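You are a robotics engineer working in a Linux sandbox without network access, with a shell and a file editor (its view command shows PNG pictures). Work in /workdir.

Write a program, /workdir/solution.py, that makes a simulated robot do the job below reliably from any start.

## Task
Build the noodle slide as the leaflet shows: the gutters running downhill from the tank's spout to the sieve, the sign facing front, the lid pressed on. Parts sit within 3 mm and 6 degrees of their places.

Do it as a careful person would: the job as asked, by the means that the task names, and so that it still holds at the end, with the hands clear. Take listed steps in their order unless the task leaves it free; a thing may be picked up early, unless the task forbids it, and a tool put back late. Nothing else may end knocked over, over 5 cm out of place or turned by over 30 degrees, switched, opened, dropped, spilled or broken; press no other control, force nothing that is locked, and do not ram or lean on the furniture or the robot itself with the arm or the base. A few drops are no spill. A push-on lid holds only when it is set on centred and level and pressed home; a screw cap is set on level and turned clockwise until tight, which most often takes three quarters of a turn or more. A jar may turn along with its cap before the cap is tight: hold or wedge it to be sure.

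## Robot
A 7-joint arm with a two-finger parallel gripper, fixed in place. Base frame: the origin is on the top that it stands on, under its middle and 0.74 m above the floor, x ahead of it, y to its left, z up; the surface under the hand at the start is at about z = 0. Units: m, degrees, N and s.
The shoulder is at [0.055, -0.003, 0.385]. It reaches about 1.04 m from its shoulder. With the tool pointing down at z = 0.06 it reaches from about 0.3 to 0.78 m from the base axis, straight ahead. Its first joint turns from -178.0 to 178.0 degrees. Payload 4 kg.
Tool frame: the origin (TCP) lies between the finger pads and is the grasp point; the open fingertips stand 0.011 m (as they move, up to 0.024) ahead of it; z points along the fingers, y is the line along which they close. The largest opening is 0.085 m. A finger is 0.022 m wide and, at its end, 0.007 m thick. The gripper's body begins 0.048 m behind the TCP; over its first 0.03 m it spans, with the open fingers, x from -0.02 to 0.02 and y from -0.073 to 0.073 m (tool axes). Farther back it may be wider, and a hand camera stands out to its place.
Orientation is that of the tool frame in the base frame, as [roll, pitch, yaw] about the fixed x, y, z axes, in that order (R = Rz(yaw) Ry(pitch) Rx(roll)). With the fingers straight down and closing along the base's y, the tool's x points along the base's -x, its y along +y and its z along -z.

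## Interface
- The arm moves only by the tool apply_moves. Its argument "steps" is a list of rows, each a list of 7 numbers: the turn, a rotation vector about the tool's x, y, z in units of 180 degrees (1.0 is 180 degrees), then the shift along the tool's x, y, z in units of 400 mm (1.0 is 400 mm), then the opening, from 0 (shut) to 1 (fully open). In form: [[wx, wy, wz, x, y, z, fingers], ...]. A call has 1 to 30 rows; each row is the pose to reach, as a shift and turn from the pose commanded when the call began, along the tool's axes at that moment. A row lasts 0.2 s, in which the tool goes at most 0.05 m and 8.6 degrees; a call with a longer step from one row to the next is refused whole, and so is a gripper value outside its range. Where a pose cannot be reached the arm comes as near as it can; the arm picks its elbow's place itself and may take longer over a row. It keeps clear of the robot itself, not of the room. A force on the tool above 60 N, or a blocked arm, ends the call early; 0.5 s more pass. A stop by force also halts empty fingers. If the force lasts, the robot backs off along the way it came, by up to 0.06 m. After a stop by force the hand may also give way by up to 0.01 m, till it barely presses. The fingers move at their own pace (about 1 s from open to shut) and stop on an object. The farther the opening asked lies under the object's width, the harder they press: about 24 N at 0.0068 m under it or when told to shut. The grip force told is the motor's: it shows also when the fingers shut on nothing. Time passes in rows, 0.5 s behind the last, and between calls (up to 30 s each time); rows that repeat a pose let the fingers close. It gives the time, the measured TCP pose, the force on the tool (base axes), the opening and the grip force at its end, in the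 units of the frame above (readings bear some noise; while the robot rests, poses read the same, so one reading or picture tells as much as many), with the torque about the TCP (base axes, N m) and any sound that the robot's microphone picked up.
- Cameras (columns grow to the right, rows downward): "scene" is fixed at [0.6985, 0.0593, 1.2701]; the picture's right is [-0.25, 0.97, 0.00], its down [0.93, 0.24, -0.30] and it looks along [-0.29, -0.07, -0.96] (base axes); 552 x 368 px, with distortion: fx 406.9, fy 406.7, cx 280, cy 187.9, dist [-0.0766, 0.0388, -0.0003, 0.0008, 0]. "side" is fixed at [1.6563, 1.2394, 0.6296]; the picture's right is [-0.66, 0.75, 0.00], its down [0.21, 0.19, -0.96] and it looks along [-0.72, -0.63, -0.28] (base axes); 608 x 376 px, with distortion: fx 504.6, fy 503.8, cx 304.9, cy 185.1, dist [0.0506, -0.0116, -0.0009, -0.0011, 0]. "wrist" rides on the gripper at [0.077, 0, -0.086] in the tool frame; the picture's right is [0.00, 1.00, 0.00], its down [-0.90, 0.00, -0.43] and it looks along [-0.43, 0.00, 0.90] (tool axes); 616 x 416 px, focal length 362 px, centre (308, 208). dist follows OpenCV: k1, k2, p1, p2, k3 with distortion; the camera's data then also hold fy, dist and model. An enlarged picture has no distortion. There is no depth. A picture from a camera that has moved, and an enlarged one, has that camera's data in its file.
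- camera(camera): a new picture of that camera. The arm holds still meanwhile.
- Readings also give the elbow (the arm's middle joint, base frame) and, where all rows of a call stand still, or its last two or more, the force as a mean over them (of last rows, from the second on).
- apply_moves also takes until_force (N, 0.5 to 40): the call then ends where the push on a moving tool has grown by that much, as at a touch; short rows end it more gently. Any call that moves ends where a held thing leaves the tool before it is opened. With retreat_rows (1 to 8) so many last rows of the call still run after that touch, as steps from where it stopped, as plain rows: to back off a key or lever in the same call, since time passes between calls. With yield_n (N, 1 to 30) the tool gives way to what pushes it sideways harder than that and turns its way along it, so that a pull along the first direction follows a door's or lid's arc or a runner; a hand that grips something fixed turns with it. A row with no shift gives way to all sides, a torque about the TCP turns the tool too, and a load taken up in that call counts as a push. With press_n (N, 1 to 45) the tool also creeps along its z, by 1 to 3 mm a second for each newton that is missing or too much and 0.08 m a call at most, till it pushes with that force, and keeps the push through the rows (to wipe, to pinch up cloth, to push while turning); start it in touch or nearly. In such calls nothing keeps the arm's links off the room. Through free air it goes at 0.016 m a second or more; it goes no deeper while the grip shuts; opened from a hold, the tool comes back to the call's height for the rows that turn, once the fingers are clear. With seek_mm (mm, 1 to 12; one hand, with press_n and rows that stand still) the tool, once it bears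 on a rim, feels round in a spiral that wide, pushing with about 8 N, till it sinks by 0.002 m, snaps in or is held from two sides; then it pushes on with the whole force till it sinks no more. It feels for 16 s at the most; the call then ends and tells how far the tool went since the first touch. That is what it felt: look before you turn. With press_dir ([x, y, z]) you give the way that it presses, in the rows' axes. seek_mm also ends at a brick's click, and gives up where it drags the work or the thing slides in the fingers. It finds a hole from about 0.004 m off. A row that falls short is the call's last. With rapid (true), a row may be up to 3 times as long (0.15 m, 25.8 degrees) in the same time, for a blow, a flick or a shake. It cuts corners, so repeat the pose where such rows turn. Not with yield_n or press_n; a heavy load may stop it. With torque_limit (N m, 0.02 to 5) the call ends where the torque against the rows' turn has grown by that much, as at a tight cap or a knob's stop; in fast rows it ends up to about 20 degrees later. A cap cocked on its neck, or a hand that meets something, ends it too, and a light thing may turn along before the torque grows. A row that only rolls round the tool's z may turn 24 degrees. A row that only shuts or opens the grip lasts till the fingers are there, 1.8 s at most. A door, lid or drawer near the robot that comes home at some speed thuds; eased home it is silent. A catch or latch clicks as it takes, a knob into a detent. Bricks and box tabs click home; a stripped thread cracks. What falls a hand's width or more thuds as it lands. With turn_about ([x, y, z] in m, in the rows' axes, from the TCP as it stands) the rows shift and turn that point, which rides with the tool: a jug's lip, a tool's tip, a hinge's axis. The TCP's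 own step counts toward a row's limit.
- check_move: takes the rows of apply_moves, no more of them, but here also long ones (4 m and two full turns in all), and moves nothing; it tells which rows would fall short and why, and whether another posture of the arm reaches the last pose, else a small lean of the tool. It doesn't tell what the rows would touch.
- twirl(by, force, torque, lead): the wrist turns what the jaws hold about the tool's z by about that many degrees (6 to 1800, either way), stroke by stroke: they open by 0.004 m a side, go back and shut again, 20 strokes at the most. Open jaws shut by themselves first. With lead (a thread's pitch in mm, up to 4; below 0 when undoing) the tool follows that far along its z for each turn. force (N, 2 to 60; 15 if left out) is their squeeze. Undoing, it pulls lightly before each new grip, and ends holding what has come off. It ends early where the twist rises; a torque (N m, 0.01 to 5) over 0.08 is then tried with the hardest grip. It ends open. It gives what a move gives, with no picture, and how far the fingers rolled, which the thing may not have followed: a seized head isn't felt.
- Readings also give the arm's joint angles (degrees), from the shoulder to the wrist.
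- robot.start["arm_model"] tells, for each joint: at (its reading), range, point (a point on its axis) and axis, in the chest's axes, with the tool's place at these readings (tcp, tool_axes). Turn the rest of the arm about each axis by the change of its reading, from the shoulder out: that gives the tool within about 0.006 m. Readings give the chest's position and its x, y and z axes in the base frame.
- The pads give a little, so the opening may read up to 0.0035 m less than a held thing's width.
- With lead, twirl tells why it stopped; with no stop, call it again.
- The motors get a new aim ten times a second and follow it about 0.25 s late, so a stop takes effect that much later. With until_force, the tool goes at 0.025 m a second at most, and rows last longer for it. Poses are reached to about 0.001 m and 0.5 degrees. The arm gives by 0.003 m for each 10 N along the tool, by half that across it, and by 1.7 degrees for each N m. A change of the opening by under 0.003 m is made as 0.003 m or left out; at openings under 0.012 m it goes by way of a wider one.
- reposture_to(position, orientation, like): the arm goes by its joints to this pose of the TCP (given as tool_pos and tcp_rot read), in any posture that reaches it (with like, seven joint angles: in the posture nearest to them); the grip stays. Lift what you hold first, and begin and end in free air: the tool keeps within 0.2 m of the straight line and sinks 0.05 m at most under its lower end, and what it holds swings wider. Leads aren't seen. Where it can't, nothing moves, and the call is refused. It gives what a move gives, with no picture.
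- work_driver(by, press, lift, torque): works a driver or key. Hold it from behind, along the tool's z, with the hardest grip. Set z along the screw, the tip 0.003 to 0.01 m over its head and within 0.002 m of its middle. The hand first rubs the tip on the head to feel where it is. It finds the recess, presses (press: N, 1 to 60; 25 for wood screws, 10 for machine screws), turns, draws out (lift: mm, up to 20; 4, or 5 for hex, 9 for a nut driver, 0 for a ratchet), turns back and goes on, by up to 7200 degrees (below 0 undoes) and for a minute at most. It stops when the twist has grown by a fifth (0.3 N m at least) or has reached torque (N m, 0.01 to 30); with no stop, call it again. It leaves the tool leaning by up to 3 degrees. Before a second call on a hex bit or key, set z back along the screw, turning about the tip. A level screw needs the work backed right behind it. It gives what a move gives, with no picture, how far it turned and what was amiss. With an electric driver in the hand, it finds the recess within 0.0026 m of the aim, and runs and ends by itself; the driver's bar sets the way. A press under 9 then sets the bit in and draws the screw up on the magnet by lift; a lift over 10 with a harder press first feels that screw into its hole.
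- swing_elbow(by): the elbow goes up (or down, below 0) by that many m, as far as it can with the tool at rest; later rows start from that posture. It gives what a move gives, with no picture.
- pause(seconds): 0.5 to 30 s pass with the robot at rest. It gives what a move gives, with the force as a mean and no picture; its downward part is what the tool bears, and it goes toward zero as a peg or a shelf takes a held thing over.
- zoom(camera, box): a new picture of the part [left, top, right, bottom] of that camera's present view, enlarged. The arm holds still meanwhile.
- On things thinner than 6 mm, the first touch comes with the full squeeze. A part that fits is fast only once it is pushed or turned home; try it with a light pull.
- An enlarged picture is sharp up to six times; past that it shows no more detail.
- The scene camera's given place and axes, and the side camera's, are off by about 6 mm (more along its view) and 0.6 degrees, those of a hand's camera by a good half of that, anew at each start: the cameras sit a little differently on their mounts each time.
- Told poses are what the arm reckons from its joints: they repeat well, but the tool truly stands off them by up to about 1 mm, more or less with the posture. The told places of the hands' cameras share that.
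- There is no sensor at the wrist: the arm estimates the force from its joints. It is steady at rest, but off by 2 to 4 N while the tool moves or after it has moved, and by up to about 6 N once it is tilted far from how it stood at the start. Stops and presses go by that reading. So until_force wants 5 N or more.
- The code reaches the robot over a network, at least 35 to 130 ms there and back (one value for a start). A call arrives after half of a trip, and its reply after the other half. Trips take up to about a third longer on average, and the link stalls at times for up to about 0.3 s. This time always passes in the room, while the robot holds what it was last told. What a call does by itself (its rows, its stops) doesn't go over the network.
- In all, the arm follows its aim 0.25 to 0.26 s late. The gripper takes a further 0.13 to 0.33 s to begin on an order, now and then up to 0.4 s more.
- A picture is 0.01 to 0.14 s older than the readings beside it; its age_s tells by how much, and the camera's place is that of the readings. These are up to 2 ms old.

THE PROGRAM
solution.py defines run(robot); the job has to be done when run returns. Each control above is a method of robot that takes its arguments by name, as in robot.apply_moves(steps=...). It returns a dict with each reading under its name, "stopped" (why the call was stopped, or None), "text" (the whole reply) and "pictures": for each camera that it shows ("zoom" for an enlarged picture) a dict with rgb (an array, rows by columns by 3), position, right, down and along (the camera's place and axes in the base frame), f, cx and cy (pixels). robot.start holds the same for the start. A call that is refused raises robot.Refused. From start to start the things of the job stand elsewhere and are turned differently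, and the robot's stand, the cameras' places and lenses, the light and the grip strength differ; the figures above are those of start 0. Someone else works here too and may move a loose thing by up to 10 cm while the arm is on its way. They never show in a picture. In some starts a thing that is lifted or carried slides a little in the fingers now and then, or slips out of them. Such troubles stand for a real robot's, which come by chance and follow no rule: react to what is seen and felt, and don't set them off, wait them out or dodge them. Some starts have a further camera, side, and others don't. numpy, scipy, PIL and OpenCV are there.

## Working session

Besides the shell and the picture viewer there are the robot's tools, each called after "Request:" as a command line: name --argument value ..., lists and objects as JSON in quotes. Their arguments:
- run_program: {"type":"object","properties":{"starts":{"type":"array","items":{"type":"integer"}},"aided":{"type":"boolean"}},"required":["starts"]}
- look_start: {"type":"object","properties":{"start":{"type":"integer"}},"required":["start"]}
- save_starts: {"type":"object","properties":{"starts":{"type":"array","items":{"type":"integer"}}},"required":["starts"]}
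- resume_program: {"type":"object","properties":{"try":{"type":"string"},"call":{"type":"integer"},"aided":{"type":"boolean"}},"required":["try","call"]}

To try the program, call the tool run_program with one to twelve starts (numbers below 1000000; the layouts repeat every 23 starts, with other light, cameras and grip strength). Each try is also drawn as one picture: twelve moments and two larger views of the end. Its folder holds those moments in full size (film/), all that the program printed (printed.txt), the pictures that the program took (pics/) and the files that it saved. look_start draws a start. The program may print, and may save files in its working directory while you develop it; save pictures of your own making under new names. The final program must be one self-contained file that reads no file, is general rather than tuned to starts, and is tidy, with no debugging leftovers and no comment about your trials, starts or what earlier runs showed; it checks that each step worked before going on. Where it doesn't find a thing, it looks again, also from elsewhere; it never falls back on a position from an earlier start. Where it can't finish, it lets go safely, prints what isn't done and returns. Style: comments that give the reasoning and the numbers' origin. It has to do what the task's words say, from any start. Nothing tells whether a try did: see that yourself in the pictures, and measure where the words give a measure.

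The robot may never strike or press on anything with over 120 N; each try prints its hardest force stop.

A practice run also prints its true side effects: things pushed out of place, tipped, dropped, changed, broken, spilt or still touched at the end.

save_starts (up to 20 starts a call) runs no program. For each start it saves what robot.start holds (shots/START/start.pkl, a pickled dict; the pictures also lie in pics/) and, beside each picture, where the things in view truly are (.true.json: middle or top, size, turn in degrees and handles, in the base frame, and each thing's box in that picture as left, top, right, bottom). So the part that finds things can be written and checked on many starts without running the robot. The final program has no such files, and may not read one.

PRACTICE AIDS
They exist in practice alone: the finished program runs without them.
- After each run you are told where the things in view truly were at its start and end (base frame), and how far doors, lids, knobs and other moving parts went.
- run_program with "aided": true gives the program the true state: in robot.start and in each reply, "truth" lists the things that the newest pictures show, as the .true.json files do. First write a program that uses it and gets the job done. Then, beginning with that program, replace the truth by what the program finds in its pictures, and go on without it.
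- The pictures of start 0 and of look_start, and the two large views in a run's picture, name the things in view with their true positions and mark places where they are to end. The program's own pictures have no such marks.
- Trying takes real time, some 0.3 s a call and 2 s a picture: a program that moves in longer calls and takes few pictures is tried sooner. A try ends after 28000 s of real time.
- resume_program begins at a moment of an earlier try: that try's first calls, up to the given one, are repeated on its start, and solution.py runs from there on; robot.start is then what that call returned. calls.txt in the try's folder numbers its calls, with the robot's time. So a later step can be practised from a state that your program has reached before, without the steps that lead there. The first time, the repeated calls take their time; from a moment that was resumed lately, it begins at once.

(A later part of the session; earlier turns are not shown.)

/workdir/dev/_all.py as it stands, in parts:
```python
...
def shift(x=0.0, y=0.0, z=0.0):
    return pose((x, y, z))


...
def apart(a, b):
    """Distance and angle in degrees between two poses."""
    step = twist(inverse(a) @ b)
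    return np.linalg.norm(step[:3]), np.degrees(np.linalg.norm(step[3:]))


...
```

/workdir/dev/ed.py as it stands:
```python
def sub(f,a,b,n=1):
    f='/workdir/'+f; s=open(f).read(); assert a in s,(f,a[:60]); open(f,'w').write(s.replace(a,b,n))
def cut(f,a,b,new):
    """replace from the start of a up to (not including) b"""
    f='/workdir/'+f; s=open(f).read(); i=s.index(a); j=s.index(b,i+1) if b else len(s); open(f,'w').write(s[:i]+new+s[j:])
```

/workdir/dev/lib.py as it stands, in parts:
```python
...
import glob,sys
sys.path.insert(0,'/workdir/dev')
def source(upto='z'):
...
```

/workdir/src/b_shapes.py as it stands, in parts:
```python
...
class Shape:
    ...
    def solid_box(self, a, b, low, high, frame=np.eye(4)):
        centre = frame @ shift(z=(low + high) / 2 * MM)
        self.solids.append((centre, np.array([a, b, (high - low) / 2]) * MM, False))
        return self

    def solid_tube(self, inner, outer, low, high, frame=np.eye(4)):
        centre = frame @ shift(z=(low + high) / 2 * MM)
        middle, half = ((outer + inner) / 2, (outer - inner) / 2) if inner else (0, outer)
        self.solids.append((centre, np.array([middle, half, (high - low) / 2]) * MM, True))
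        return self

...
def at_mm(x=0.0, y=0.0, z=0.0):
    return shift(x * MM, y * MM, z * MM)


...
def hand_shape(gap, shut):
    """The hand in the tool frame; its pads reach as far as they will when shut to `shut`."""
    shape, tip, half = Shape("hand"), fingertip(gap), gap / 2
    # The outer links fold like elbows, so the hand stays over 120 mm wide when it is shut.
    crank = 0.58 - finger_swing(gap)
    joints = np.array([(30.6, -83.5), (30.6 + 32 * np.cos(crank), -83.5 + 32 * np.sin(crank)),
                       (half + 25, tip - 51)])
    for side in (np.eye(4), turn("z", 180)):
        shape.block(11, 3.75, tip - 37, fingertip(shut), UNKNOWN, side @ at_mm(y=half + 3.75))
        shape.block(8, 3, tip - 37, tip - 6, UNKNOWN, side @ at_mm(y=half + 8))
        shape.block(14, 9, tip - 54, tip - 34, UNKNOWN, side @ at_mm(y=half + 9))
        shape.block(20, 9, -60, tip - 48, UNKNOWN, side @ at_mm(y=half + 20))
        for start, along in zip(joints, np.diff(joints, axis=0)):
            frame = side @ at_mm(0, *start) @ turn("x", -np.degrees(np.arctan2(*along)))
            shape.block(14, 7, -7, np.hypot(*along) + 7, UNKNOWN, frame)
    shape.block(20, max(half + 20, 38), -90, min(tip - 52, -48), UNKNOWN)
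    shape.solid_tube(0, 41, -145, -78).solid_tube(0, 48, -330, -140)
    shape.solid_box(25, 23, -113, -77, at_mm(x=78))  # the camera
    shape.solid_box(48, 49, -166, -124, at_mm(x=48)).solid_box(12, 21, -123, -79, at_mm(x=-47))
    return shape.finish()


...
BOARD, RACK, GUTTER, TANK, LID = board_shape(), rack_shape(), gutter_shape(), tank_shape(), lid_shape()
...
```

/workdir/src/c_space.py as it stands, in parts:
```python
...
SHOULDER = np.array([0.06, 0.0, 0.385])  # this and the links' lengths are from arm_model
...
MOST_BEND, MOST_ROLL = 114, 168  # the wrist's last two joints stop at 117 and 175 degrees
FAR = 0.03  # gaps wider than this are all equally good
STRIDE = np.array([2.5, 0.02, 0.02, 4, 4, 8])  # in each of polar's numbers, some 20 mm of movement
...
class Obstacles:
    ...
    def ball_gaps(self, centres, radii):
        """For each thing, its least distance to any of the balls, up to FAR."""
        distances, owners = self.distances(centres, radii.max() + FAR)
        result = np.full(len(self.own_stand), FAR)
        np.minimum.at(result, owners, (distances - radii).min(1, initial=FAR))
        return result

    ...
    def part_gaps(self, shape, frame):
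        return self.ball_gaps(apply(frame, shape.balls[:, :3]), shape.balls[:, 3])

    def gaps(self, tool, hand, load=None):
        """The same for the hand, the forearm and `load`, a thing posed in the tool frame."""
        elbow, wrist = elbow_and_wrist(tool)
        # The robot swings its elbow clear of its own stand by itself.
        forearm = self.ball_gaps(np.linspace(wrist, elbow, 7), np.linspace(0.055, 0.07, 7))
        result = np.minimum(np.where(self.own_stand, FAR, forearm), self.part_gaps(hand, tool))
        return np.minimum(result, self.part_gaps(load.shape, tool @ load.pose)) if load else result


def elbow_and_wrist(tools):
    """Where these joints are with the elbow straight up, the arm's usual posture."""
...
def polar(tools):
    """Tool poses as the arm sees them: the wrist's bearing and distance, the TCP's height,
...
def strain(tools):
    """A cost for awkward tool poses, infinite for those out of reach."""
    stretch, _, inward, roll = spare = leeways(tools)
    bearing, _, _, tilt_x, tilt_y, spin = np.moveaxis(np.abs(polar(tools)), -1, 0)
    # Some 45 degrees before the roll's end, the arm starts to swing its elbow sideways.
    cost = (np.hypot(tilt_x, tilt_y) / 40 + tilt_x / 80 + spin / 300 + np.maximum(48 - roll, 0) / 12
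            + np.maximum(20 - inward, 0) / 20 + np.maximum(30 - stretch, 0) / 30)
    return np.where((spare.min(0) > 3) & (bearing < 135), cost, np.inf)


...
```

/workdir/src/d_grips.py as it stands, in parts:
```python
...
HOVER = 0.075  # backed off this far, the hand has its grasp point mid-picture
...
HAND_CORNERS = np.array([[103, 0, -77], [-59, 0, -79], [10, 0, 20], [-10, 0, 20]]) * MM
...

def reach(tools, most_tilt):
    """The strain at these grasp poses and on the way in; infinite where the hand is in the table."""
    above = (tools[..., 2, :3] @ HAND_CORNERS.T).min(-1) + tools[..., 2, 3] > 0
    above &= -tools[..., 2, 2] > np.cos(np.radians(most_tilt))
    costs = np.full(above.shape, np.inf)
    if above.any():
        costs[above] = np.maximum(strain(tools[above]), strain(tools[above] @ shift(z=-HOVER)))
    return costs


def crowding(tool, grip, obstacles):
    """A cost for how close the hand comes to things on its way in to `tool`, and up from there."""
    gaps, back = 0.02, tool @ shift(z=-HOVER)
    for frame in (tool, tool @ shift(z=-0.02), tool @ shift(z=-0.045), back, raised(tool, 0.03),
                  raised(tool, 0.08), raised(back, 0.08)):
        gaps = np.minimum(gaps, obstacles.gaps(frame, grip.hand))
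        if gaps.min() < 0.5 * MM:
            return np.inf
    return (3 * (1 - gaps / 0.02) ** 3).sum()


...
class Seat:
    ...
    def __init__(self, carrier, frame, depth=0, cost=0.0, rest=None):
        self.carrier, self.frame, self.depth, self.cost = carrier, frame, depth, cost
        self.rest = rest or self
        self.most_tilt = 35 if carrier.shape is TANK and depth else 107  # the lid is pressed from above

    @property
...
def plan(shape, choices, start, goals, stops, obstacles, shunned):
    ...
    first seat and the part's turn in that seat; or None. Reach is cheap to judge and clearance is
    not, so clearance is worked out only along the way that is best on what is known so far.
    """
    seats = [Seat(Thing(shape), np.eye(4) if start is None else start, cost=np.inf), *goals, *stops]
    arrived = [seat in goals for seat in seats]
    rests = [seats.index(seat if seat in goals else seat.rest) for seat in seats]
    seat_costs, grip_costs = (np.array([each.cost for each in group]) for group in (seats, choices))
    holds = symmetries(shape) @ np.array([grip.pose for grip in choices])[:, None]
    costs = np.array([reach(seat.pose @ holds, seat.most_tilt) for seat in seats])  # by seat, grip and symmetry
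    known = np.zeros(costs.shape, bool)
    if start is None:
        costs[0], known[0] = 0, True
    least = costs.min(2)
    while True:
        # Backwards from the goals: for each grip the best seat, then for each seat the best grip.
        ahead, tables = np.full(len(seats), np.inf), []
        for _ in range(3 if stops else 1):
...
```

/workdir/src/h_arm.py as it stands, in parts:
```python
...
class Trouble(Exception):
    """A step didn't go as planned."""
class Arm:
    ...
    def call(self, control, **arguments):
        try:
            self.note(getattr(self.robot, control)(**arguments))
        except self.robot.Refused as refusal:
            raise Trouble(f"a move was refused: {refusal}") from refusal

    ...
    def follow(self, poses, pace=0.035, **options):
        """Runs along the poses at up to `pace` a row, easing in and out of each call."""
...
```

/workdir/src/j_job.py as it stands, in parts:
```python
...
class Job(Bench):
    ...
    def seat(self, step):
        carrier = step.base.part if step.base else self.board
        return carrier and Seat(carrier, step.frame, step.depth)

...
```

```bash
cd /workdir; cat src/h_arm.py src/i_bench.py
```

```text
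# ------------------------------------------------------------------------ arm

class Trouble(Exception):
    """A step didn't go as planned."""


class Arm:
    def __init__(self, robot):
        self.robot, self.opening = robot, 85
        self.load = None  # the thing in the fingers, posed in the tool frame
        self.snapped = False  # whether a snap has been heard
        self.note(robot.start)
        self.aim = self.tool  # the pose last commanded, from which the rows of a call count

    def call(self, control, **arguments):
        try:
            self.note(getattr(self.robot, control)(**arguments))
        except self.robot.Refused as refusal:
            raise Trouble(f"a move was refused: {refusal}") from refusal

    def note(self, reply):
        axes = Rotation.from_euler("xyz", reply["tcp_rot"], degrees=True).as_matrix()
        self.tool = pose(reply["tool_pos"], axes)
        self.gap, self.stopped = reply["finger_gap"] / MM, reply["stopped"]
        self.snapped |= "snap" in reply["text"]
        # Routes take it that the elbow is up and that the wrist's joints haven't wound round.
        swivel, bend, roll = reply["joint angles"][4:]
        self.wound = (abs(swivel) > 110 and abs(bend) > 30 or abs(roll - polar(self.tool)[5]) > 150
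                      or np.linalg.norm(reply["elbow"] - elbow_and_wrist(self.tool)[0]) > 0.25)

    @property
    def hand(self):
        gap = int(np.clip(round(self.gap), 0, 85))
        return hand_shape(gap, gap)

    def rows(self, poses, **options):
        """One call through these poses."""
        steps = np.array([twist(inverse(self.aim) @ frame) for frame in poses])
        steps = np.c_[steps[:, 3:] / np.pi, steps[:, :3] / 0.4, np.full(len(steps), self.opening / 85)]
        self.call("apply_moves", steps=steps.round(6).tolist(), **options)
        # After a stop, or at the edge of its reach, the arm's aim is where it stands. Otherwise
        # what's left is mostly friction; taking over a third of it keeps errors from adding up.
        short = self.stopped or apart(poses[-1], self.tool)[0] > 4 * MM
        self.aim = self.tool if short else between(poses[-1], self.tool, 0.3)
        if self.load and self.gap < 1:
            raise Trouble("it has slipped out of the fingers")
        if self.stopped and not options:
            raise Trouble(self.stopped)

    def follow(self, poses, pace=0.035, **options):
        """Runs along the poses at up to `pace` a row, easing in and out of each call."""
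        poses = [self.aim, *poses]
        effort = np.cumsum([0] + [max(distance / pace, angle / 6.5, 1e-6)
                                  for distance, angle in map(apart, poses, poses[1:])])
        bounds = np.linspace(0, effort[-1], 2 + int(effort[-1] / 24))
        for begin, end in zip(bounds, bounds[1:]):
            speeds = np.r_[0.3, 0.7, np.ones(max(int(np.ceil(end - begin)) - 2, 0)), 0.7, 0.3]
            marks = np.interp(begin + (end - begin) * np.cumsum(speeds) / speeds.sum(), effort, range(len(poses)))
            index = np.minimum(marks.astype(int), len(poses) - 2)
            self.rows([between(poses[at], poses[at + 1], share) for at, share in zip(index, marks - index)],
                      **options)
            if self.aim is self.tool:  # stopped, or fallen short
                return

    def go(self, target, pace=0.02):
        """Straight to the target, and again if the tool ends up beside it."""
        for allowed in (0.3, 1.2, 1.2):  # mm, and a third as many degrees
            distance, angle = apart(self.tool, target)
            if distance < allowed * MM and angle < allowed / 3:
                return
            self.follow(line(self.aim, target), pace)
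        if apart(self.tool, target)[0] > 3 * MM:
            raise Trouble("the arm doesn't get there")

    def feel(self, target, force, pace):
        """Straight towards the target till the tool meets `force`; tells whether it did."""
        start = self.aim
        self.follow(line(start, target), pace, until_force=force)
        if self.stopped:  # the aim then stays on the line, as far along as the tool got
            way = (target - start)[:3, 3]
            self.aim = between(start, target, (self.tool - start)[:3, 3] @ way / (way @ way))
        return bool(self.stopped)

    def run_route(self, target, things, area, lowest=0.0):
        legs = route(self.aim, target, self.hand, self.load, Obstacles(things), area, lowest)
        if legs is None:
            raise Trouble("there is no clear way")
        for leg in legs:
            if len(leg) > 1:
                self.follow(leg, 0.025 if self.load else 0.035)
                if apart(self.tool, leg[-1])[0] > 0.02:
                    raise Trouble("the arm doesn't get there")

    def unwind(self, things, area):
        """Back to the usual posture by the joints. The tool may swing wide, so this is done high up."""
        bearing, distance, height, *angles = polar(self.aim)
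        if height < 0.45:
            self.run_route(unpolar(bearing, distance, 0.48, *angles), things, area)
        bearing = float(np.clip(bearing, -50, 50))
        tool = unpolar(bearing, 0.4, 0.52, 0, 0, 0)
        self.call("reposture_to", position=tool[:3, 3].tolist(), like=[bearing, 20, 0, 65, 0, 95, 0],
                  orientation=Rotation.from_matrix(tool[:3, :3]).as_euler("xyz", degrees=True).tolist())
        self.aim = self.tool

    def travel(self, target, things, area, lowest=0.0):
        if self.wound and not self.load:
            self.unwind(things, area)
        self.run_route(target, things, area, lowest)
        self.go(target)

    def set_fingers(self, opening):
        if opening != self.opening:
            self.opening = opening
            self.rows([self.aim] * 3)


# --------------------------------------------------- what is where on the table

# Tool poses, as for unpolar, whose pictures together cover the table from right to left.
SURVEY = [(-48, 0.37, 0.51, -7, -19, -22), (-35, 0.37, 0.5, 2, -8, 15), (0, 0.2, 0.51, 0, -20, 0),
          (27, 0.36, 0.44, -4, 3, 48), (50, 0.38, 0.52, -5, -14, -20), (82, 0.38, 0.52, -3, -15, -12)]
# Large and plain things first: what they explain can't then be mistaken for a small thing.
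PARTS = [POLES[6], POLES[5], POLES[4], POLES[3], *[GUTTER] * 5, TUB, SIEVE, TANK, POLES[2], POLES[1],
         SIGN, CUP, CUP, LID]
MOUNT_ERROR = (3, 3, 6, 0.4, 0.4, 0.4)  # as stated for the hand camera
NARROW, WIDE = (1.8, 1.5, 1, 1), (7, 5, 3.5, 2.5, 2, 1.5, 1)  # how far edges are sought, in mm
# A model in its right place has 0.65 to 0.9 of its edges borne out, in a wrong place up to 0.3.
SURE, LIKELY = 0.55, 0.35


def lookalikes(thing):
    """Its pose, and those turned about its axis or slid along it that are easily confused with it."""
    shape = thing.shape
    angles = range(0, 360, 20) if shape is TANK else {1: (0, 180), 4: (0, 30, 60)}.get(shape.turns, [0])
    slides = []
    if shape is GUTTER:
        slides = [at_mm(x=along) for along in range(-66, 67, 12)]
    elif shape.turns > 1 and lean(thing.pose) > 45:
        slides = [at_mm(z=along) for along in (-40, -26, -13, 13, 26, 40)]
    return [thing.pose @ change for change in [turn("z", angle) for angle in angles] + slides]


def merit(thing, views, scene):
    """How well a pose fits, by its edges and a little by the colours inside them."""
    colours = []
    for view in views:
        corners = view.project(apply(thing.pose, thing.shape.vertices))
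        low, high = np.clip([corners.min(0), corners.max(0)], 0, view.size)
        pixels = low + (high - low) * (np.mgrid[:30, :30].reshape(2, -1).T + 0.5) / 30
        _, colour, owner = view.render(scene, pixels)
        colours.append(view.evidence(pixels, colour)[(owner == scene.index(thing)) & view.shows(pixels)])
    colours = np.concatenate(colours)
    return agreement(thing, views, scene)[0] + 0.1 * (colours.mean() if len(colours) else -5)


class Bench:
    """The things on the table, and the ways of looking for them."""

    def __init__(self, robot):
        self.robot, self.arm, self.mount = robot, Arm(robot), np.eye(4)
        self.camera_in_tool = inverse(self.arm.tool) @ View(robot.start["pictures"]["wrist"], None, None).told
        self.things, self.tone, self.area, self.sweeps = [Thing(STAND)], np.zeros(3), WORK_AREA, 0
        self.table = self.leaflet = self.board = self.rack = None
        self.board_home = None  # the board's pose as measured from many sides

    def without(self, *these):
        return [thing for thing in self.things if thing not in these]

    def parts(self, shape=None):
        return [thing for thing in self.things if thing.shape in ([shape] if shape else PARTS)]

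    def missing(self):
        return [shape for at, shape in enumerate(PARTS) if PARTS[:at].count(shape) >= len(self.parts(shape))]

    def look(self):
        view = View(self.robot.camera(camera="wrist")["pictures"]["wrist"], None, self.mount)
        # The told place of the camera has an offset of its own; the tool's reading hasn't.
        view.told = self.arm.tool @ self.camera_in_tool
        view.hand = Thing(self.arm.hand, self.arm.tool)
        return view.balance(self.tone)

    def sweep(self):
        """Pictures of the whole table from high up, from the nearer end on, and each time from elsewhere."""
        arm, views = self.arm, []
        aside = np.array([8, 0, 0, 0, 0, 25]) * (0, 1, -1, 0.5, -0.5)[self.sweeps % 5]
        self.sweeps += 1
        for numbers in SURVEY[::1 if arm.tool[1, 3] < 0 else -1]:
            tool = unpolar(*numbers + aside)
            if Obstacles(self.things).gaps(tool, arm.hand).min() < 0.025:
                tool = unpolar(*numbers)
            arm.travel(tool, self.things, self.area, lowest=0.44)
            views.append(self.look())
        return views

    def views_of(self, point, distance, spins, lowest=0.0):
        """Pictures of `point` from that far, with the hand spun about so; fewer where it has no room."""
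        tools = np.array([pose(point) @ turn("z", heading) @ turn("x", 180) @ turn("y", pitch)
                          @ shift(*-apply(self.camera_in_tool, (distance + more) * UP))
                          for more in (0, 0.07, 0.14, 0.21) for heading in range(0, 360, 15)
                          for pitch in (0, -15, 15, -30, 30)])
        farther = np.linalg.norm(tools[:, :3, 3] - point, axis=1) * 8
        obstacles, views = Obstacles(self.things), []
        for spin in spins:
            costs = strain(tools) + np.abs(polar(tools)[:, 5] - spin) / 30 + farther
            for tool in tools[np.argsort(costs)[:np.isfinite(costs).sum()]]:
                if tool[2, 3] >= lowest and obstacles.gaps(tool, self.arm.hand).min() > 0.025:
                    self.arm.travel(tool, self.things, self.area, lowest)
                    views.append(self.look())
                    break
        return views

    def refine(self, thing, views, spread, guesses=(), doubt=None, axes=np.eye(3)):
        """Fits a known thing anew and tells how well it fits.

        It is sought close to its pose, then more widely round each guess, with the spread `doubt`.
        """
        fit([thing], views, self.things, spread, NARROW, axes)
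        if guesses:
            options = [(merit(thing, views, self.things) + 0.03, thing.pose)]  # a guess must do clearly better
            for thing.pose in guesses:
                fit([thing], views, self.things, doubt or spread, WIDE, axes)
                options.append((merit(thing, views, self.things), thing.pose))
            best = max(options, key=lambda option: option[0])
            thing.pose = best[1]
            if best is not options[0]:
                fit([thing], views, self.things, doubt or spread, WIDE[2:], axes)
        return agreement(thing, views, self.things)[0]

    def search(self, shape, views, ways, spread, reaches, guesses=()):
        """The thing of this shape that the views show best, with its merit and agreement."""
        spots = [RACK_SIGN_HOLE] if shape is SIGN else RACK_HOLES if shape.turns == 4 else []
        holes = [self.rack.pose @ at_mm(*spot, RACK_TOP - TENON) for spot in spots if self.rack]
        options, known = [], Obstacles(self.things)
        for score, frame in [*candidates(shape, ways, views, self.things, self.area, 5),
                             *((1, guess) for guess in guesses)]:
            for hole in holes:
                if apart(hole, frame)[0] < 0.017 and lean(frame) < 5:
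                    frame = nearest_alike(shape, hole, frame)
            thing = Thing(shape, frame)
            fit([thing], views, self.things + [thing], spread, reaches)
            thing.fallen = spread is ANYHOW
            if shape not in PARTS or known.overlap(thing) < 0.3:  # else its edges are another thing's
                options.append((merit(thing, views, self.things + [thing]) + 0.1 * score, thing))
        quality, thing = max(options, key=lambda option: option[0], default=(-1, None))
        return quality, agreement(thing, views, self.things + [thing])[0] if thing else 0, thing

    def find(self, shape, views, guesses=(), anyhow=False, reaches=(6, 4, 2.5)):
        """Adds the thing of this shape if the views show one: as it is laid out, or else lying anyhow."""
        ways = [np.eye(4), *lying_ways(shape)]
        stages = [(resting(shape, ways if shape is SIGN else ways[:1]), RESTING, reaches, guesses)]
        if anyhow:
            leaning = [turn(axis, angle) @ way for way in ways for axis in "xy" for angle in (-25, 25)]
            stages += [(resting(shape, ways, (0, BOARD_TOP)), ANYHOW, (12, 9, 6, 4, 3, 2), guesses),
                       (resting(shape, leaning, (0, BOARD_TOP)), ANYHOW, (12, 9, 6, 4, 3, 2)),
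                       (resting(shape, ways, range(55, 300, 30)), ANYHOW, (12, 9, 6, 4, 3, 2))]
        best = -1, 0, None
        for stage in stages:
            best = max(best, self.search(shape, views, *stage), key=lambda option: option[0])
            if best[1] > SURE:
                break
        if best[1] < LIKELY and shape in PARTS or not best[2]:
            return None
        self.things.append(best[2])
        return best[2]

    def find_room(self, views):
        self.tone = table_tone(views)
        self.area = find_table([view.balance(self.tone) for view in views])
        (back, right), (front, left) = self.area / MM
        top = at_mm((front + back) / 2, (left + right) / 2)
        self.table = Thing(Shape("table").block((front - back) / 2, (left - right) / 2, -30, 0, TABLE, top).finish())
        wall = Thing(Shape("wall").block(100, 2000, -700, 2000, UNKNOWN).finish(), at_mm(back - 115))
        self.things += [self.table, wall]  # the table stands against the wall

    def find_board(self, views):
        options, mount = [], self.mount.copy()
        for _, frame in candidates(BOARD, [np.eye(4)], views, self.things, self.area, 3):
            board, self.mount[:] = Thing(BOARD, frame), mount
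            fit([board], views, self.things + [board], reaches=(12, 8, 5, 3), mount=MOUNT_ERROR)
            options.append((agreement(board, views, self.things + [board])[0], board, self.mount.copy()))
        share, board, self.mount[:] = max(options, key=lambda option: option[0], default=(0, None, mount))
        if share < LIKELY:
            self.mount[:] = mount
            raise Trouble("the board isn't to be seen")
        self.board, self.board_home = board, None
        self.things.append(board)

    def measure_board(self, views):
        """Close pictures with the hand turned three ways tell the camera mount's shift from its tilt."""
        views = views + self.views_of(self.board.middle, 0.2, (0, -100, 100))
        fit([self.board], views, self.things, reaches=(6, 4, 2.5, 1.5, 1, 1), mount=MOUNT_ERROR)
        self.board_home = self.board.pose
        for thing in self.parts() + [self.rack] * bool(self.rack):
            fit([thing], views, self.things, ANYHOW if thing.fallen else RESTING, (4, 2.5, 1.5))

    def inspect(self, thing, views):
        """Fits a thing that may lie anyhow to these and to two closer pictures; tells how well."""
        views = views + self.views_of(thing.middle, max(0.2, 1.8 * thing.shape.radius), (-60, 60))
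        thing.close_up = True
        return self.refine(thing, views, ANYHOW if thing.fallen else RESTING, lookalikes(thing))

    def survey(self, views, guesses):
        """Finds whatever isn't known; `guesses` are things as they may well be."""
        first = not self.table
        if first:
            self.find_room(views)
        if self.board not in self.things:
            self.find_board(views)
        self.leaflet = self.leaflet or self.find(LEAFLET, views, reaches=(15, 10, 6, 3))
        self.rack = self.rack or self.find(RACK, views)
        found = [self.find(shape, views, [guess.pose for guess in guesses if guess.shape is shape], not first)
                 for shape in self.missing()]
        if self.board_home is None:
            if self.rack:  # which way round it stands shows once its poles are known
                self.refine(self.rack, views, RESTING, lookalikes(self.rack))
            self.measure_board(views)
        for thing in found:
            if thing and not first and self.inspect(thing, views) < LIKELY:
                self.things.remove(thing)
```

```bash
cd /workdir; cat src/j_job.py
```

```text
# -------------------------------------------------------------------- the job

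# Spreads, as for `fit`. Along the tool's axes, a load sits as it was taken, or has slid between the pads.
HELD, SLID = (0.7, 1, 0.5, 0.7, 0.7, 2), (6, 1.5, 6, 2, 6, 6)
LEANING, SEATED, SWAYING = (10, 10, 1.5, 2, 2, 10), (1, 1, 1, 0.5, 0.5, 2), (2, 2, 0.3, 0.3, 0.3, 2)
AWKWARD = 9  # from this cost of a direct move on, a new grip on the way may be better
TRIES = 8  # troubles that one step may have
# Where a part is offered to its seat, try after try: x and y in mm, and the turn in degrees.
# The tapers catch 2 mm, and a square peg has to be within some 3 degrees of its hole.
OFFSETS = [(0, 0, 0), (0, 0, 0), (0, 0, 5), (0, 0, -5), (2.2, 0, 0), (-2.2, 0, 0), (0, 2.2, 0), (0, -2.2, 0),
           (0, 0, 10), (0, 0, -10)]


class Step:
    """One part's place: in the frame of the part that carries it, and how deep it goes in (mm)."""

    def __init__(self, shape, where, base, frame, depth):
        self.shape, self.where, self.base, self.frame, self.depth = shape, where, base, frame, depth
        self.part, self.troubles = None, []


def on_top(pole):
    return shift(z=pole.height - TENON * MM)


def leaflet_steps():
    cups = [Step(CUP, "in its ring", None, at_mm(*ring, BOARD_TOP), 6) for ring in CUP_RINGS]
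    tub = Step(TUB, "in its ring", None, at_mm(*TUB_RING, BOARD_TOP), 6)
    sieve = Step(SIEVE, "in the tub", tub, at_mm(z=14), 22)
    poles = {rings: Step(POLES[rings], "in its hole", None, at_mm(*hole, BOARD_TOP - TENON), TENON)
             for rings, hole in POLE_HOLES.items()}

    def on_pole(shape, rings, downhill):
        frame = on_top(POLES[rings]) @ turn("z", downhill)
        return Step(shape, f"on the {rings}-ring pole", poles[rings], frame, TENON)

    gutters = [on_pole(GUTTER, rings, downhill) for rings, downhill in enumerate((180, 180, -90, 0, 0), 1)]
    tank = on_pole(TANK, 6, 0)
    sign = Step(SIGN, "in its hole", None, at_mm(*SIGN_HOLE, BOARD_TOP - TENON), TENON)
    lid = Step(LID, "pressed on the tank", tank, at_mm(z=73), 7)
    return [*cups, tub, sieve, *poles.values(), *gutters, tank, sign, lid]


class Job(Bench):
    def __init__(self, robot):
        super().__init__(robot)
        self.steps = leaflet_steps()
        self.held, self.grip = None, None
        self.shunned = []  # tool poses at which taking or putting down went wrong

    def built(self):
        return [step.part for step in self.steps if step.part]

    def seat(self, step):
        carrier = step.base.part if step.base else self.board
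        return carrier and Seat(carrier, step.frame, step.depth)

    # ---- choosing

    def free_spots(self, thing):
        """The four best places on the table: roomy, well within reach and away from the edges."""
        def worth(spot):
            room = others.ball_gaps(np.array([[*spot, 0.02]]), np.array([0.13])).min()
            return room + 0.15 * min(np.abs(self.area - spot).min(), 0.22)

        others, spots = Obstacles(self.without(thing, self.table)), []
        grid = itertools.product(*(np.arange(low + 0.1, high - 0.1, 0.02) for low, high in self.area.T))
        in_reach = [spot for spot in grid if 0.32 < np.linalg.norm(spot - SHOULDER[:2]) < 0.6]
        for spot in sorted(in_reach, key=worth, reverse=True):
            if len(spots) < 4 and all(np.linalg.norm(np.subtract(spot, other)) > 0.13 for other in spots):
                spots.append(spot)
        return spots

    def spare_seats(self, thing):
        """Free places where a part can be put down for a new grip; upright ones cost least."""
        shape, holes = thing.shape, []
        if shape is SIGN:  # its peg turns freely in a pole's hole, and its collar covers that
            holes = [(RACK_SIGN_HOLE, 0), (RACK_SIGN_HOLE, 90), *itertools.product(RACK_HOLES, range(0, 180, 30))]
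        elif shape.turns == 4:
            holes = [(hole, 0) for hole in RACK_HOLES]
        seats = [Seat(self.rack, at_mm(*hole, RACK_TOP - TENON) @ turn("z", yaw), TENON, 3)
                 for hole, yaw in holes if self.rack]
        if shape in (GUTTER, TANK):
            seats += [Seat(pole, on_top(pole.shape) @ turn("z", yaw), TENON, 4)
                      for pole in self.built() if pole.shape.turns == 4 for yaw in range(0, 360, 90)]
        # Let go with a lean well short of their tipping angle, the squat parts right themselves.
        leans = {GUTTER: (-20, 20), CUP: [25], LID: (20, 40), SIEVE: (20, 40), TUB: (20, 40), TANK: []}
        sides = resting(shape, [way for way in lying_ways(shape) if lean(way) < 120])
        for spot, yaw in itertools.product(self.free_spots(thing), range(0, 360, 30)):
            place = shift(*spot) @ turn("z", yaw)
            seats += [Seat(self.table, place @ shift(*-apply(way, shape.centre)[:2]) @ way, cost=5) for way in sides]
            if shape in leans:
                seats.append(upright := Seat(self.table, place, cost=3))
                seats += [Seat(self.table, place @ way, cost=4, rest=upright)
                          for way in resting(shape, [turn("x", angle) for angle in leans[shape]])]
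        others = {carrier: Obstacles(self.without(thing, carrier)) for carrier in {seat.carrier for seat in seats}}
        return [seat for seat in seats if all(others[seat.carrier].part_gaps(shape, each.pose).min() > 4 * MM
                                              for each in {seat, seat.rest})]

    def choose(self, step, goal):
        """A part, its grip and the seat to take it to: the goal or, failing that, a stop on the way."""
        loose = [thing for thing in self.parts(step.shape) if thing not in self.built()]
        if not loose:
            raise Trouble("it isn't to be found")
        # One that has fallen comes first: it may be in the way, and the slide grows over it.
        for fallen, detour in itertools.product((True, False), (False, True)):
            options = [(*way, thing) for thing in loose if thing.fallen == fallen and (way := plan(
                step.shape, grips(step.shape, not (fallen or detour)), thing.pose, [goal],
                self.spare_seats(thing) if detour else [], Obstacles(self.without(thing)), self.shunned))]
            if options:
                cost, grip, seat, _, thing = min(options, key=lambda option: option[0])
                if detour or cost < AWKWARD:
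                    return thing, grip, seat
        raise Trouble("there is no way to take hold of it")

    # ---- taking

    def look_again(self, thing, guesses):
        """Fits a loose part to a new picture; tells how far it was off, or forgets it if it isn't there."""
        before = thing.pose
        quality = self.refine(thing, [self.look()], LEANING if thing.fallen else RESTING, guesses)
        if quality < (LIKELY if thing.close_up else SURE):
            self.things.remove(thing)
            raise Trouble("it isn't where it was")
        thing.pose = nearest_alike(thing.shape, thing.pose, before)
        return apart(before, thing.pose)

    def pick(self, thing, grip):
        """Takes the part; tells whether that worked, or whether its grip has to be chosen anew."""
        arm, self.grip = self.arm, grip
        arm.set_fingers(grip.opening)
        arm.travel(thing.pose @ grip.pose @ shift(z=-HOVER), self.things, self.area)
        distance, angle = self.look_again(thing, lookalikes(thing))
        if distance > 6 * MM or angle > 12:
            return False
        tool = thing.pose @ grip.pose
        arm.go(tool @ shift(z=-HOVER))
        if arm.feel(tool, 8, 0.005):
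            raise Trouble("the hand touched something on its way in")
        if self.look_again(thing, [thing.pose])[0] > 4 * MM:
            self.back_off()
            return False
        arm.set_fingers(0)
        if not max(grip.width - 5, 1) < arm.gap < grip.width + 4:
            raise Trouble("the fingers didn't close on it")
        # The pads draw the part in to their middle.
        load = inverse(arm.tool) @ thing.pose
        self.held, arm.load = thing, Thing(thing.shape, shift(y=-(load @ grip.pose)[1, 3]) @ load)
        arm.go(raised(arm.aim, 0.03), 0.008)
        self.check_load()
        if self.slid(9):  # too far to be carried
            self.set_down()
            return False
        return True

    def slid(self, limit):
        """Whether the load has moved by over `limit` mm between the pads, or by twice as many degrees."""
        distance, angle = apart(self.arm.load.pose @ self.grip.pose, np.eye(4))
        return distance > limit * MM or angle > 2 * limit

    def check_load(self):
        """Measures how the part sits in the fingers; returns the picture."""
        view, arm, thing = self.look(), self.arm, self.held
        thing.pose = before = arm.tool @ arm.load.pose
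        quality = self.refine(thing, [view], HELD, axes=arm.tool[:3, :3])
        # It may have slid up or down, or swung about the line between the pads.
        for enough, drops, pitches in ((0.8, (-6, 0, 5, 10, 16), (0, -6, 6)),
                                       (0.6, range(-14, 45, 7), (0, -15, 15, -30, 30))):
            if quality < enough:
                guesses = [raised(arm.tool @ turn("y", pitch) @ arm.load.pose, -drop * MM)
                           for drop in drops for pitch in pitches]
                quality = self.refine(thing, [view], HELD, guesses, SLID, arm.tool[:3, :3])
        if quality < LIKELY:
            raise Trouble("it isn't in the fingers as it was")
        thing.pose = nearest_alike(thing.shape, thing.pose, before)
        arm.load.pose = inverse(arm.tool) @ thing.pose
        return view

    # ---- putting

    def move_board(self, frame, riders):
        for part in riders:
            part.pose = frame @ inverse(self.board.pose) @ part.pose
        self.board.pose = frame

    def check_carrier(self, carrier, view):
        """Fits what carries a seat to the picture that shows the load, so that the camera's errors cancel."""
        if carrier is self.rack:
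            self.refine(carrier, [view], SEATED)
        elif carrier is not self.table:
            self.move_board(self.board_home, self.built())
            poles = [part for part in self.built() if part.shape.turns == 4]
            fit([self.board, *poles], [view], self.things, (2, 2, 0.5, 0.1, 0.1, 0.5), (4, 2.5, 1.5, 1))
            share, count = agreement(self.board, [view], self.things)
            fitted, self.board.pose = self.board.pose, self.board_home
            self.move_board(fitted, [part for part in self.built() if part not in poles])
            if share < 0.2 and count > 100:
                raise Trouble("the board has moved")
            if carrier.shape is TANK:  # it may sway a little on its tall pole
                carrier.pose = next(self.seat(step).pose for step in self.steps if step.part is carrier)
                self.refine(carrier, [view], SWAYING)

    def grip_to_let_go(self):
        width = self.grip.width
        return Grip(inverse(self.arm.load.pose), width, min(round(width) + 8, self.grip.opening))

    def back_off(self):
        self.arm.go(self.arm.aim @ shift(z=-HOVER), 0.012)

    def release(self):
        arm, opening = self.arm, self.grip_to_let_go().opening
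        arm.load = self.held = None
        arm.set_fingers(opening)
        self.back_off()

    def set_down(self):
        """Lowers the load onto whatever is below it, and lets go."""
        self.arm.feel(raised(self.arm.aim, -self.arm.tool[2, 3]), 8, 0.004)
        self.held.pose = self.arm.tool @ self.arm.load.pose
        self.release()

    def line_up(self, seat, offset, height):
        """Brings the load `height` over its seat, by looking and correcting; returns its place there."""
        arm, thing = self.arm, self.held
        for _ in range(4):
            self.check_carrier(seat.carrier, self.check_load())
            place = seat.pose @ offset
            tool, others = place @ inverse(arm.load.pose), Obstacles(self.without(thing))
            if np.isinf(reach(tool[None], seat.most_tilt + 5)[0] + crowding(tool, self.grip_to_let_go(), others)):
                raise Trouble("the hand can't put it there as it holds it")
            distance, angle = apart(raised(place, height), thing.pose)
            arm.go(raised(tool, height))
            if distance < 2 * MM and angle < 1:
                break
        return place

    def push_home(self, seat, place):
        """Lowers the load till it bears on something; tells whether it got as far as `place`."""
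        def short():
            return (arm.tool @ arm.load.pose - place)[2, 3] / MM

        arm, pegged = self.arm, seat.depth == TENON
        tool, arm.snapped = place @ inverse(arm.load.pose), False
        # A peg's taper needs a push to draw it in. On top of a pole that push could twist the part
        # out of the fingers, so there it waits till the taper is known to be in the hole.
        on_pole = seat.carrier.shape.turns == 4
        arm.feel(raised(tool, -0.012), 14 if pegged and not on_pole else 8, 0.002)
        if on_pole and 2.5 < short() < TENON - 1:
            arm.feel(raised(tool, -0.012), 14, 0.002)
        if not seat.depth:
            return True
        if self.held.shape is LID:  # its plug rests in the mouth 3 mm high; push fits take up to 30 N
            for force in (35, 40):
                if short() < 5.5 and not arm.snapped:
                    arm.feel(raised(tool, -0.025), force, 0.002)
            return arm.snapped
        if short() < -2.5:  # it has slid up between the pads, so the hand's height tells nothing
            self.check_load()
        return short() < (4 if pegged else 2.5)

    def put(self, seats):
        """Puts the load into the best of these seats for the way it sits in the hand."""
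        arm, thing = self.arm, self.held
        way = plan(thing.shape, [self.grip_to_let_go()], None, seats, [], Obstacles(self.without(thing)),
                   self.shunned)
        if not way:
            raise Trouble("the hand can't put it there as it holds it")
        seat, variant = way[2:]
        above, tool = (seat.depth + 6) * MM, seat.pose @ variant @ inverse(arm.load.pose)
        self.shunned[-1:] = [tool]
        # It stops short by more than the part is likely to have slid on the way.
        arm.travel(raised(tool, above + 0.022), self.without(thing), self.area)
        for x, y, yaw in OFFSETS:
            place = self.line_up(seat, at_mm(x, y) @ turn("z", yaw) @ variant, above)
            if self.push_home(seat, place):
                break
            arm.go(raised(arm.aim, max(above + 0.005 - (arm.aim @ arm.load.pose - place)[2, 3], 0.01)), 0.008)
            if self.slid(12):
                raise Trouble("it has twisted in the fingers")
        else:
            raise Trouble("it doesn't go in")
        self.release()
        thing.pose, thing.fallen, thing.close_up = seat.rest.pose, lean(seat.rest.pose) > 10, False
        if seat.carrier is not self.table:
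            view = self.look()
            self.check_carrier(seat.carrier, view)
            thing.pose = seat.pose
            if self.refine(thing, [view], SEATED) < LIKELY or not is_at(thing, seat.pose):
                raise Trouble("it isn't in its place")
            thing.pose = seat.pose

    # ---- the whole job

    def do(self, step):
        for _ in range(8):
            goal = self.seat(step)
            thing, grip, seat = self.choose(step, goal)
            self.shunned.append(thing.pose @ grip.pose)  # it stays in the list if trouble comes
            taken = self.pick(thing, grip)
            if taken:
                self.put([seat])
            self.shunned.pop()
            if taken and seat is goal:
                step.part = thing
                return
        raise Trouble("it doesn't stay in the fingers or where it is")

    def empty_hand(self):
        """Puts down what the hand may still hold, at a free place if it can, and backs off."""
        arm = self.arm
        arm.call("pause", seconds=3)  # what is falling comes to rest
        if self.held and arm.gap >= 1:
            self.shunned.append(arm.tool)
            with contextlib.suppress(Trouble):
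                self.put(self.spare_seats(self.held))
                self.shunned.pop()
        if self.held and arm.gap >= 1:
            self.set_down()
        elif self.held:
            self.things.remove(self.held)
            arm.load = self.held = None
        elif self.grip and arm.tool[2, 3] < 0.4:
            arm.set_fingers(self.grip.opening)
            self.back_off()

    def take_stock(self):
        """Looks over the whole table, finds what is new or has moved, and notes which steps are done."""
        views, shares = self.sweep(), {}
        if self.board_home is not None:
            self.move_board(self.board_home, self.built())
        for thing in self.parts() + self.parts(BOARD):
            share, count = agreement(thing, views, self.things)
            shares[thing] = share if count > 30 else SURE
        for step in reversed(self.steps):  # what carries a part in its place is in its own place too
            if step.base and shares.get(step.part, 0) >= SURE:
                shares[step.base.part] = SURE
        gone = [thing for thing, share in shares.items() if share < LIKELY]
        self.things = self.without(*gone)
        self.survey(views, gone + [Thing(step.shape, seat.pose) for step in self.steps if (seat := self.seat(step))])
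        for thing in self.built():
            if LIKELY <= shares.get(thing, 0) < SURE:
                thing.fallen = True
                self.inspect(thing, views)
        for step in self.steps:
            seat = self.seat(step)
            fast = seat and (step.shape is not LID or self.arm.snapped)  # a loose lid looks much the same
            step.part = next((part for part in self.parts(step.shape) if fast and is_at(part, seat.pose)), None)
            if step.part:
                step.part.pose, step.part.fallen = seat.pose, False

    def build(self):
        """Works through the steps; after any trouble, and at the end, it takes stock."""
        checked = False
        while True:
            step = next((step for step in self.steps if not step.part), None)
            troubles = (step or self.steps[-1]).troubles
            if checked and not step or len(troubles) >= TRIES:
                return
            try:
                if checked:
                    self.do(step)
                    checked = step is not self.steps[-1]
                else:
                    self.empty_hand()
                    self.take_stock()
                    checked = self.sweeps > 1 or not self.missing()
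            except Trouble as trouble:
                troubles.append(str(trouble))
                checked = False


def is_at(thing, frame):
    """Whether a part sits in this place, within the job's 3 mm and a little within its 6 degrees."""
    step = inverse(frame) @ nearest_alike(thing.shape, thing.pose, frame)
    centre = thing.shape.centre
    return np.linalg.norm(apply(step, centre) - centre) < 3 * MM and apart(step, np.eye(4))[1] < 5


def run(robot):
    job = Job(robot)
    job.build()
    undone = [step for step in job.steps if not step.part]
    if undone:
        with contextlib.suppress(Trouble):
            job.empty_hand()
    for step in undone:
        print(f"Not done: the {step.shape.name} {step.where}.", *step.troubles[-1:])
```

```bash
cd /workdir; cp -r src src_019; cat > /tmp/e1.py <<'EOF'
import sys; sys.path.insert(0,'/workdir/dev')
from ed import *
sub('src/b_shapes.py','''    shape.solid_tube(0, 41, -145, -78).solid_tube(0, 48, -330, -140)
    shape.solid_box(25, 23, -113, -77, at_mm(x=78))  # the camera''','''    shape.solid_tube(0, 41, -190, -70).solid_tube(0, 48, -330, -130)  # the wrist
    shape.solid_box(25, 23, -125, -77, at_mm(x=78))  # the camera''')
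cut('src/c_space.py','        """The same for the hand, the forearm','        return np.minimum(result, self.part_gaps(load','''        """The same for the hand, the arm and `load`, a thing posed in the tool frame."""
        elbow, wrist = elbow_and_wrist(tool)
        links = np.r_[np.linspace(wrist, elbow, 7), np.linspace(elbow, SHOULDER, 9)[1:-2]]
        # The robot swings its elbow clear of its own stand by itself.
        result = np.where(self.own_stand, FAR, self.ball_gaps(links, ARM_RADII))
        result = np.minimum(result, self.part_gaps(hand, tool))
''')
sub('src/c_space.py','''FAR = 0.03 ''','''# From the wrist on; at the elbow this includes how far it may stand beside its usual place.
ARM_RADII = np.interp(range(13), (0, 6, 12), (0.055, 0.085, 0.06))
FAR = 0.03 ''')
sub('src/c_space.py','''    return np.where((spare.min(0) > 3) & (bearing < 135), cost, np.inf)''','''    # Right at a limit, a pose may turn out to be beyond it once the part's true seat in the hand is known.
    cost = cost + 8 * np.clip(1 - spare.min(0) / 8, 0, 1)
    return np.where((spare.min(0) > 0) & (bearing < 135), cost, np.inf)''')
# tilt cost in the slide
cut('src/d_grips.py','def reach(','def crowding','''def reach(tools, seat):
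    """The strain at these grasp poses and on the way in; infinite where the hand is in the table."""
    tilts = np.degrees(np.arccos(np.clip(-tools[..., 2, 2], -1, 1)))
    above = (tools[..., 2, :3] @ HAND_CORNERS.T).min(-1) + tools[..., 2, 3] > 0
    above &= tilts < seat.most_tilt
    costs = np.full(above.shape, np.inf)
    if above.any():
        costs[above] = np.maximum(strain(tools[above]), strain(tools[above] @ shift(z=-HOVER)))
    return costs + seat.tilt_cost * np.maximum(tilts - 20, 0)


''')
sub('src/d_grips.py','''        self.most_tilt = 35 if carrier.shape is TANK and depth else 107  # the lid is pressed from above
''','''        self.most_tilt = 38 if carrier.shape is TANK and depth else 107  # the lid is pressed from above
        # Over the board, a tilted hand brings the arm down among the poles.
        self.tilt_cost = 0.1 if carrier.shape is BOARD else 0.0
''')
sub('src/d_grips.py','reach(seat.pose @ holds, seat.most_tilt)','reach(seat.pose @ holds, seat)')
sub('src/j_job.py','reach(tool[None], seat.most_tilt + 5)','reach(tool[None], seat)')
sub('src/j_job.py','AWKWARD = 9 ','AWKWARD = 6 ')
# elbow
cut('src/h_arm.py','        # Routes take it that the elbow is up','    @property\n    def hand','''        # Routes take it that the elbow is up and that the wrist's joints haven't wound round.
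        swivel, bend, roll = reply["joint angles"][4:]
        self.elbow_aside = np.linalg.norm(reply["elbow"] - elbow_and_wrist(self.tool)[0])
        self.wound = (abs(swivel) > 110 and abs(bend) > 30 or abs(roll - polar(self.tool)[5]) > 150
                      or self.elbow_aside > 0.25)

''')
cut('src/h_arm.py','        for leg in legs:\n','    def unwind','''        for leg in legs:
            for piece in np.array_split(leg, 1 + len(leg) // 20) if len(leg) > 1 else []:
                self.follow(piece, 0.025 if self.load else 0.035)
                if apart(self.tool, piece[-1])[0] > 0.02:
                    raise Trouble("the arm doesn't get there")
                if self.elbow_aside > 0.05:  # it lags behind when the arm turns about its base
                    self.call("swing_elbow", by=0.3)

''')
EOF
python /tmp/e1.py; cat dev/t_cand.py; cat dev/lib.py; cat dev/t_choose.py; ls runs | tail -8; ls runs/018_start0 | head -30
```

```text
from rep import *
def case(run,calls,shape,stage):
    r=Run(run); views=[r.view(c) for c in calls]; W=r.things(views[0].state['before']); area=r.final['area']
    ways=[np.eye(4),*lying_ways(shape)]; t0=time.time()
    for s,f in candidates(shape,resting(shape,ways,(0,26)),views,W,area,12): 
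        t=Thing(shape,f); print(round(s,2),t.middle.round(3),round(lean(f)),'overlap',round(Obstacles(W).overlap(t),2))
    print(time.time()-t0)
case('018_start0',[69,72,75,79,82,85],CUP,1)
"""Loads the source sections into one namespace for offline work."""
import glob,sys
sys.path.insert(0,'/workdir/dev')
def source(upto='z'):
    return ''.join(open(f).read() for f in sorted(glob.glob('/workdir/src/*.py')) if f.split('/')[-1][0]<=upto)
open('/workdir/dev/_all.py','w').write(source())
from _all import *
import pickle,json,time
np.set_printoptions(precision=4,suppress=True,linewidth=170)
from rep import *
def job_at(name,k):
    r=Run(name); j=Job.__new__(Job); j.steps=leaflet_steps(); j.things=r.things(r.S[9]['before']); j.area=r.final['area']; j.table=j.things[0]; j.shunned=[]
    j.board=[t for t in j.things if t.shape is BOARD][0]; j.rack=[t for t in j.things if t.shape is RACK][0]; j.board_home=j.board.pose
    for s in j.steps[:k]:
        s.part=[t for t in j.parts(s.shape) if t not in j.built()][0]; s.part.pose=j.seat(s).pose
    return j
def solve(j,step,verbose=True):
    out=[]; t0=time.time()
    for _ in range(4):
        goal=j.seat(step)
        try: th,g,seat=j.choose(step,goal)
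        except Trouble as e: out.append('NONE'); break
        a=th.pose@g.pose; c,_,seat,var=plan(th.shape,[g],None,[seat],[],Obstacles(j.without(th)),[]); b=seat.pose@var@g.pose
        r1=route(unpolar(0,.38,.45,0,0,0),a@shift(z=-HOVER),g.hand,None,Obstacles(j.things),j.area,0)
        r2=route(raised(a,.03),raised(b,.043),hand_shape(round(g.width),round(g.width)),Thing(th.shape,inverse(g.pose)),Obstacles(j.without(th)),j.area,0)
        th.pose=seat.rest.pose; th.fallen=lean(th.pose)>30
        r3=route(b@shift(z=-HOVER),unpolar(0,.38,.45,0,0,0),g.hand,None,Obstacles(j.things),j.area,0.44)
        out.append(f'{seat.carrier.shape.name[:6]}/{lean(seat.pose):.0f} w{g.width:.0f} {180-lean(a):.0f}>{180-lean(b):.0f} c{c:.1f}'+''.join((f' W{i+1}:{len(r)}' if isinstance(r[0],list) and len(r)!=3 else '') if r else f' NOROUTE{i+1}' for i,r in enumerate((r1,r2,r3))))
        if seat is goal: break
    else: out.append('LOOP')
    return ' -> '.join(out)+f' ({time.time()-t0:.0f}s)'
if __name__=='__main__':
    if sys.argv[1]=='sign':
        for n in sys.argv[2:]:
            j=job_at(n,16); print(n,solve(j,j.steps[16]),'| lid',solve(j,j.steps[17]),flush=True)
    else:
        rng=np.random.default_rng(int(sys.argv[1]))
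        for k in map(int,sys.argv[2].split(',')):
            n=rng.choice(sys.argv[3:]); j=job_at(n,k); s=j.steps[k]; th=[t for t in j.parts(s.shape) if t not in j.built()][0]
            j.things=[t for t in j.things if t is th or t.shape is not s.shape or t in j.built()]
            ways=lying_ways(s.shape); w=ways[rng.integers(len(ways))]@turn('z',rng.uniform(0,90) if s.shape.turns==4 else 0)
            while True:
                p=shift(rng.uniform(.15,.55),rng.uniform(-.5,.5)); h=26 if (np.abs(apply(inverse(j.board.pose),p[:3,3])[:2])<[.2,.11]).all() else 0
                w0=resting(s.shape,[w],(h+.3,))[0]; th.pose=p@turn('z',rng.uniform(0,360))@shift(*-apply(w0,s.shape.centre)[:2])@w0
                if Obstacles(j.without(th,j.table)).part_gaps(s.shape,raised(th.pose,.0015)).min()>0: break
            th.fallen=True; print(n[-1:],k,s.shape.name,f'lean {lean(w):.0f} at',np.round(th.middle,2),solve(j,s),flush=True)
017_start1
017_start2
017_start3
018_start0
018_start3
018_start4
018_start5
019_start0
before0.pkl
before482.pkl
before581.pkl
before64.pkl
before85.pkl
calls.txt
film
film.png
log.txt
pics
printed.txt
solution.py
state.pkl
stock111.pkl
stock30.pkl
stock511.pkl
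stock600.pkl
stock85.pkl
```

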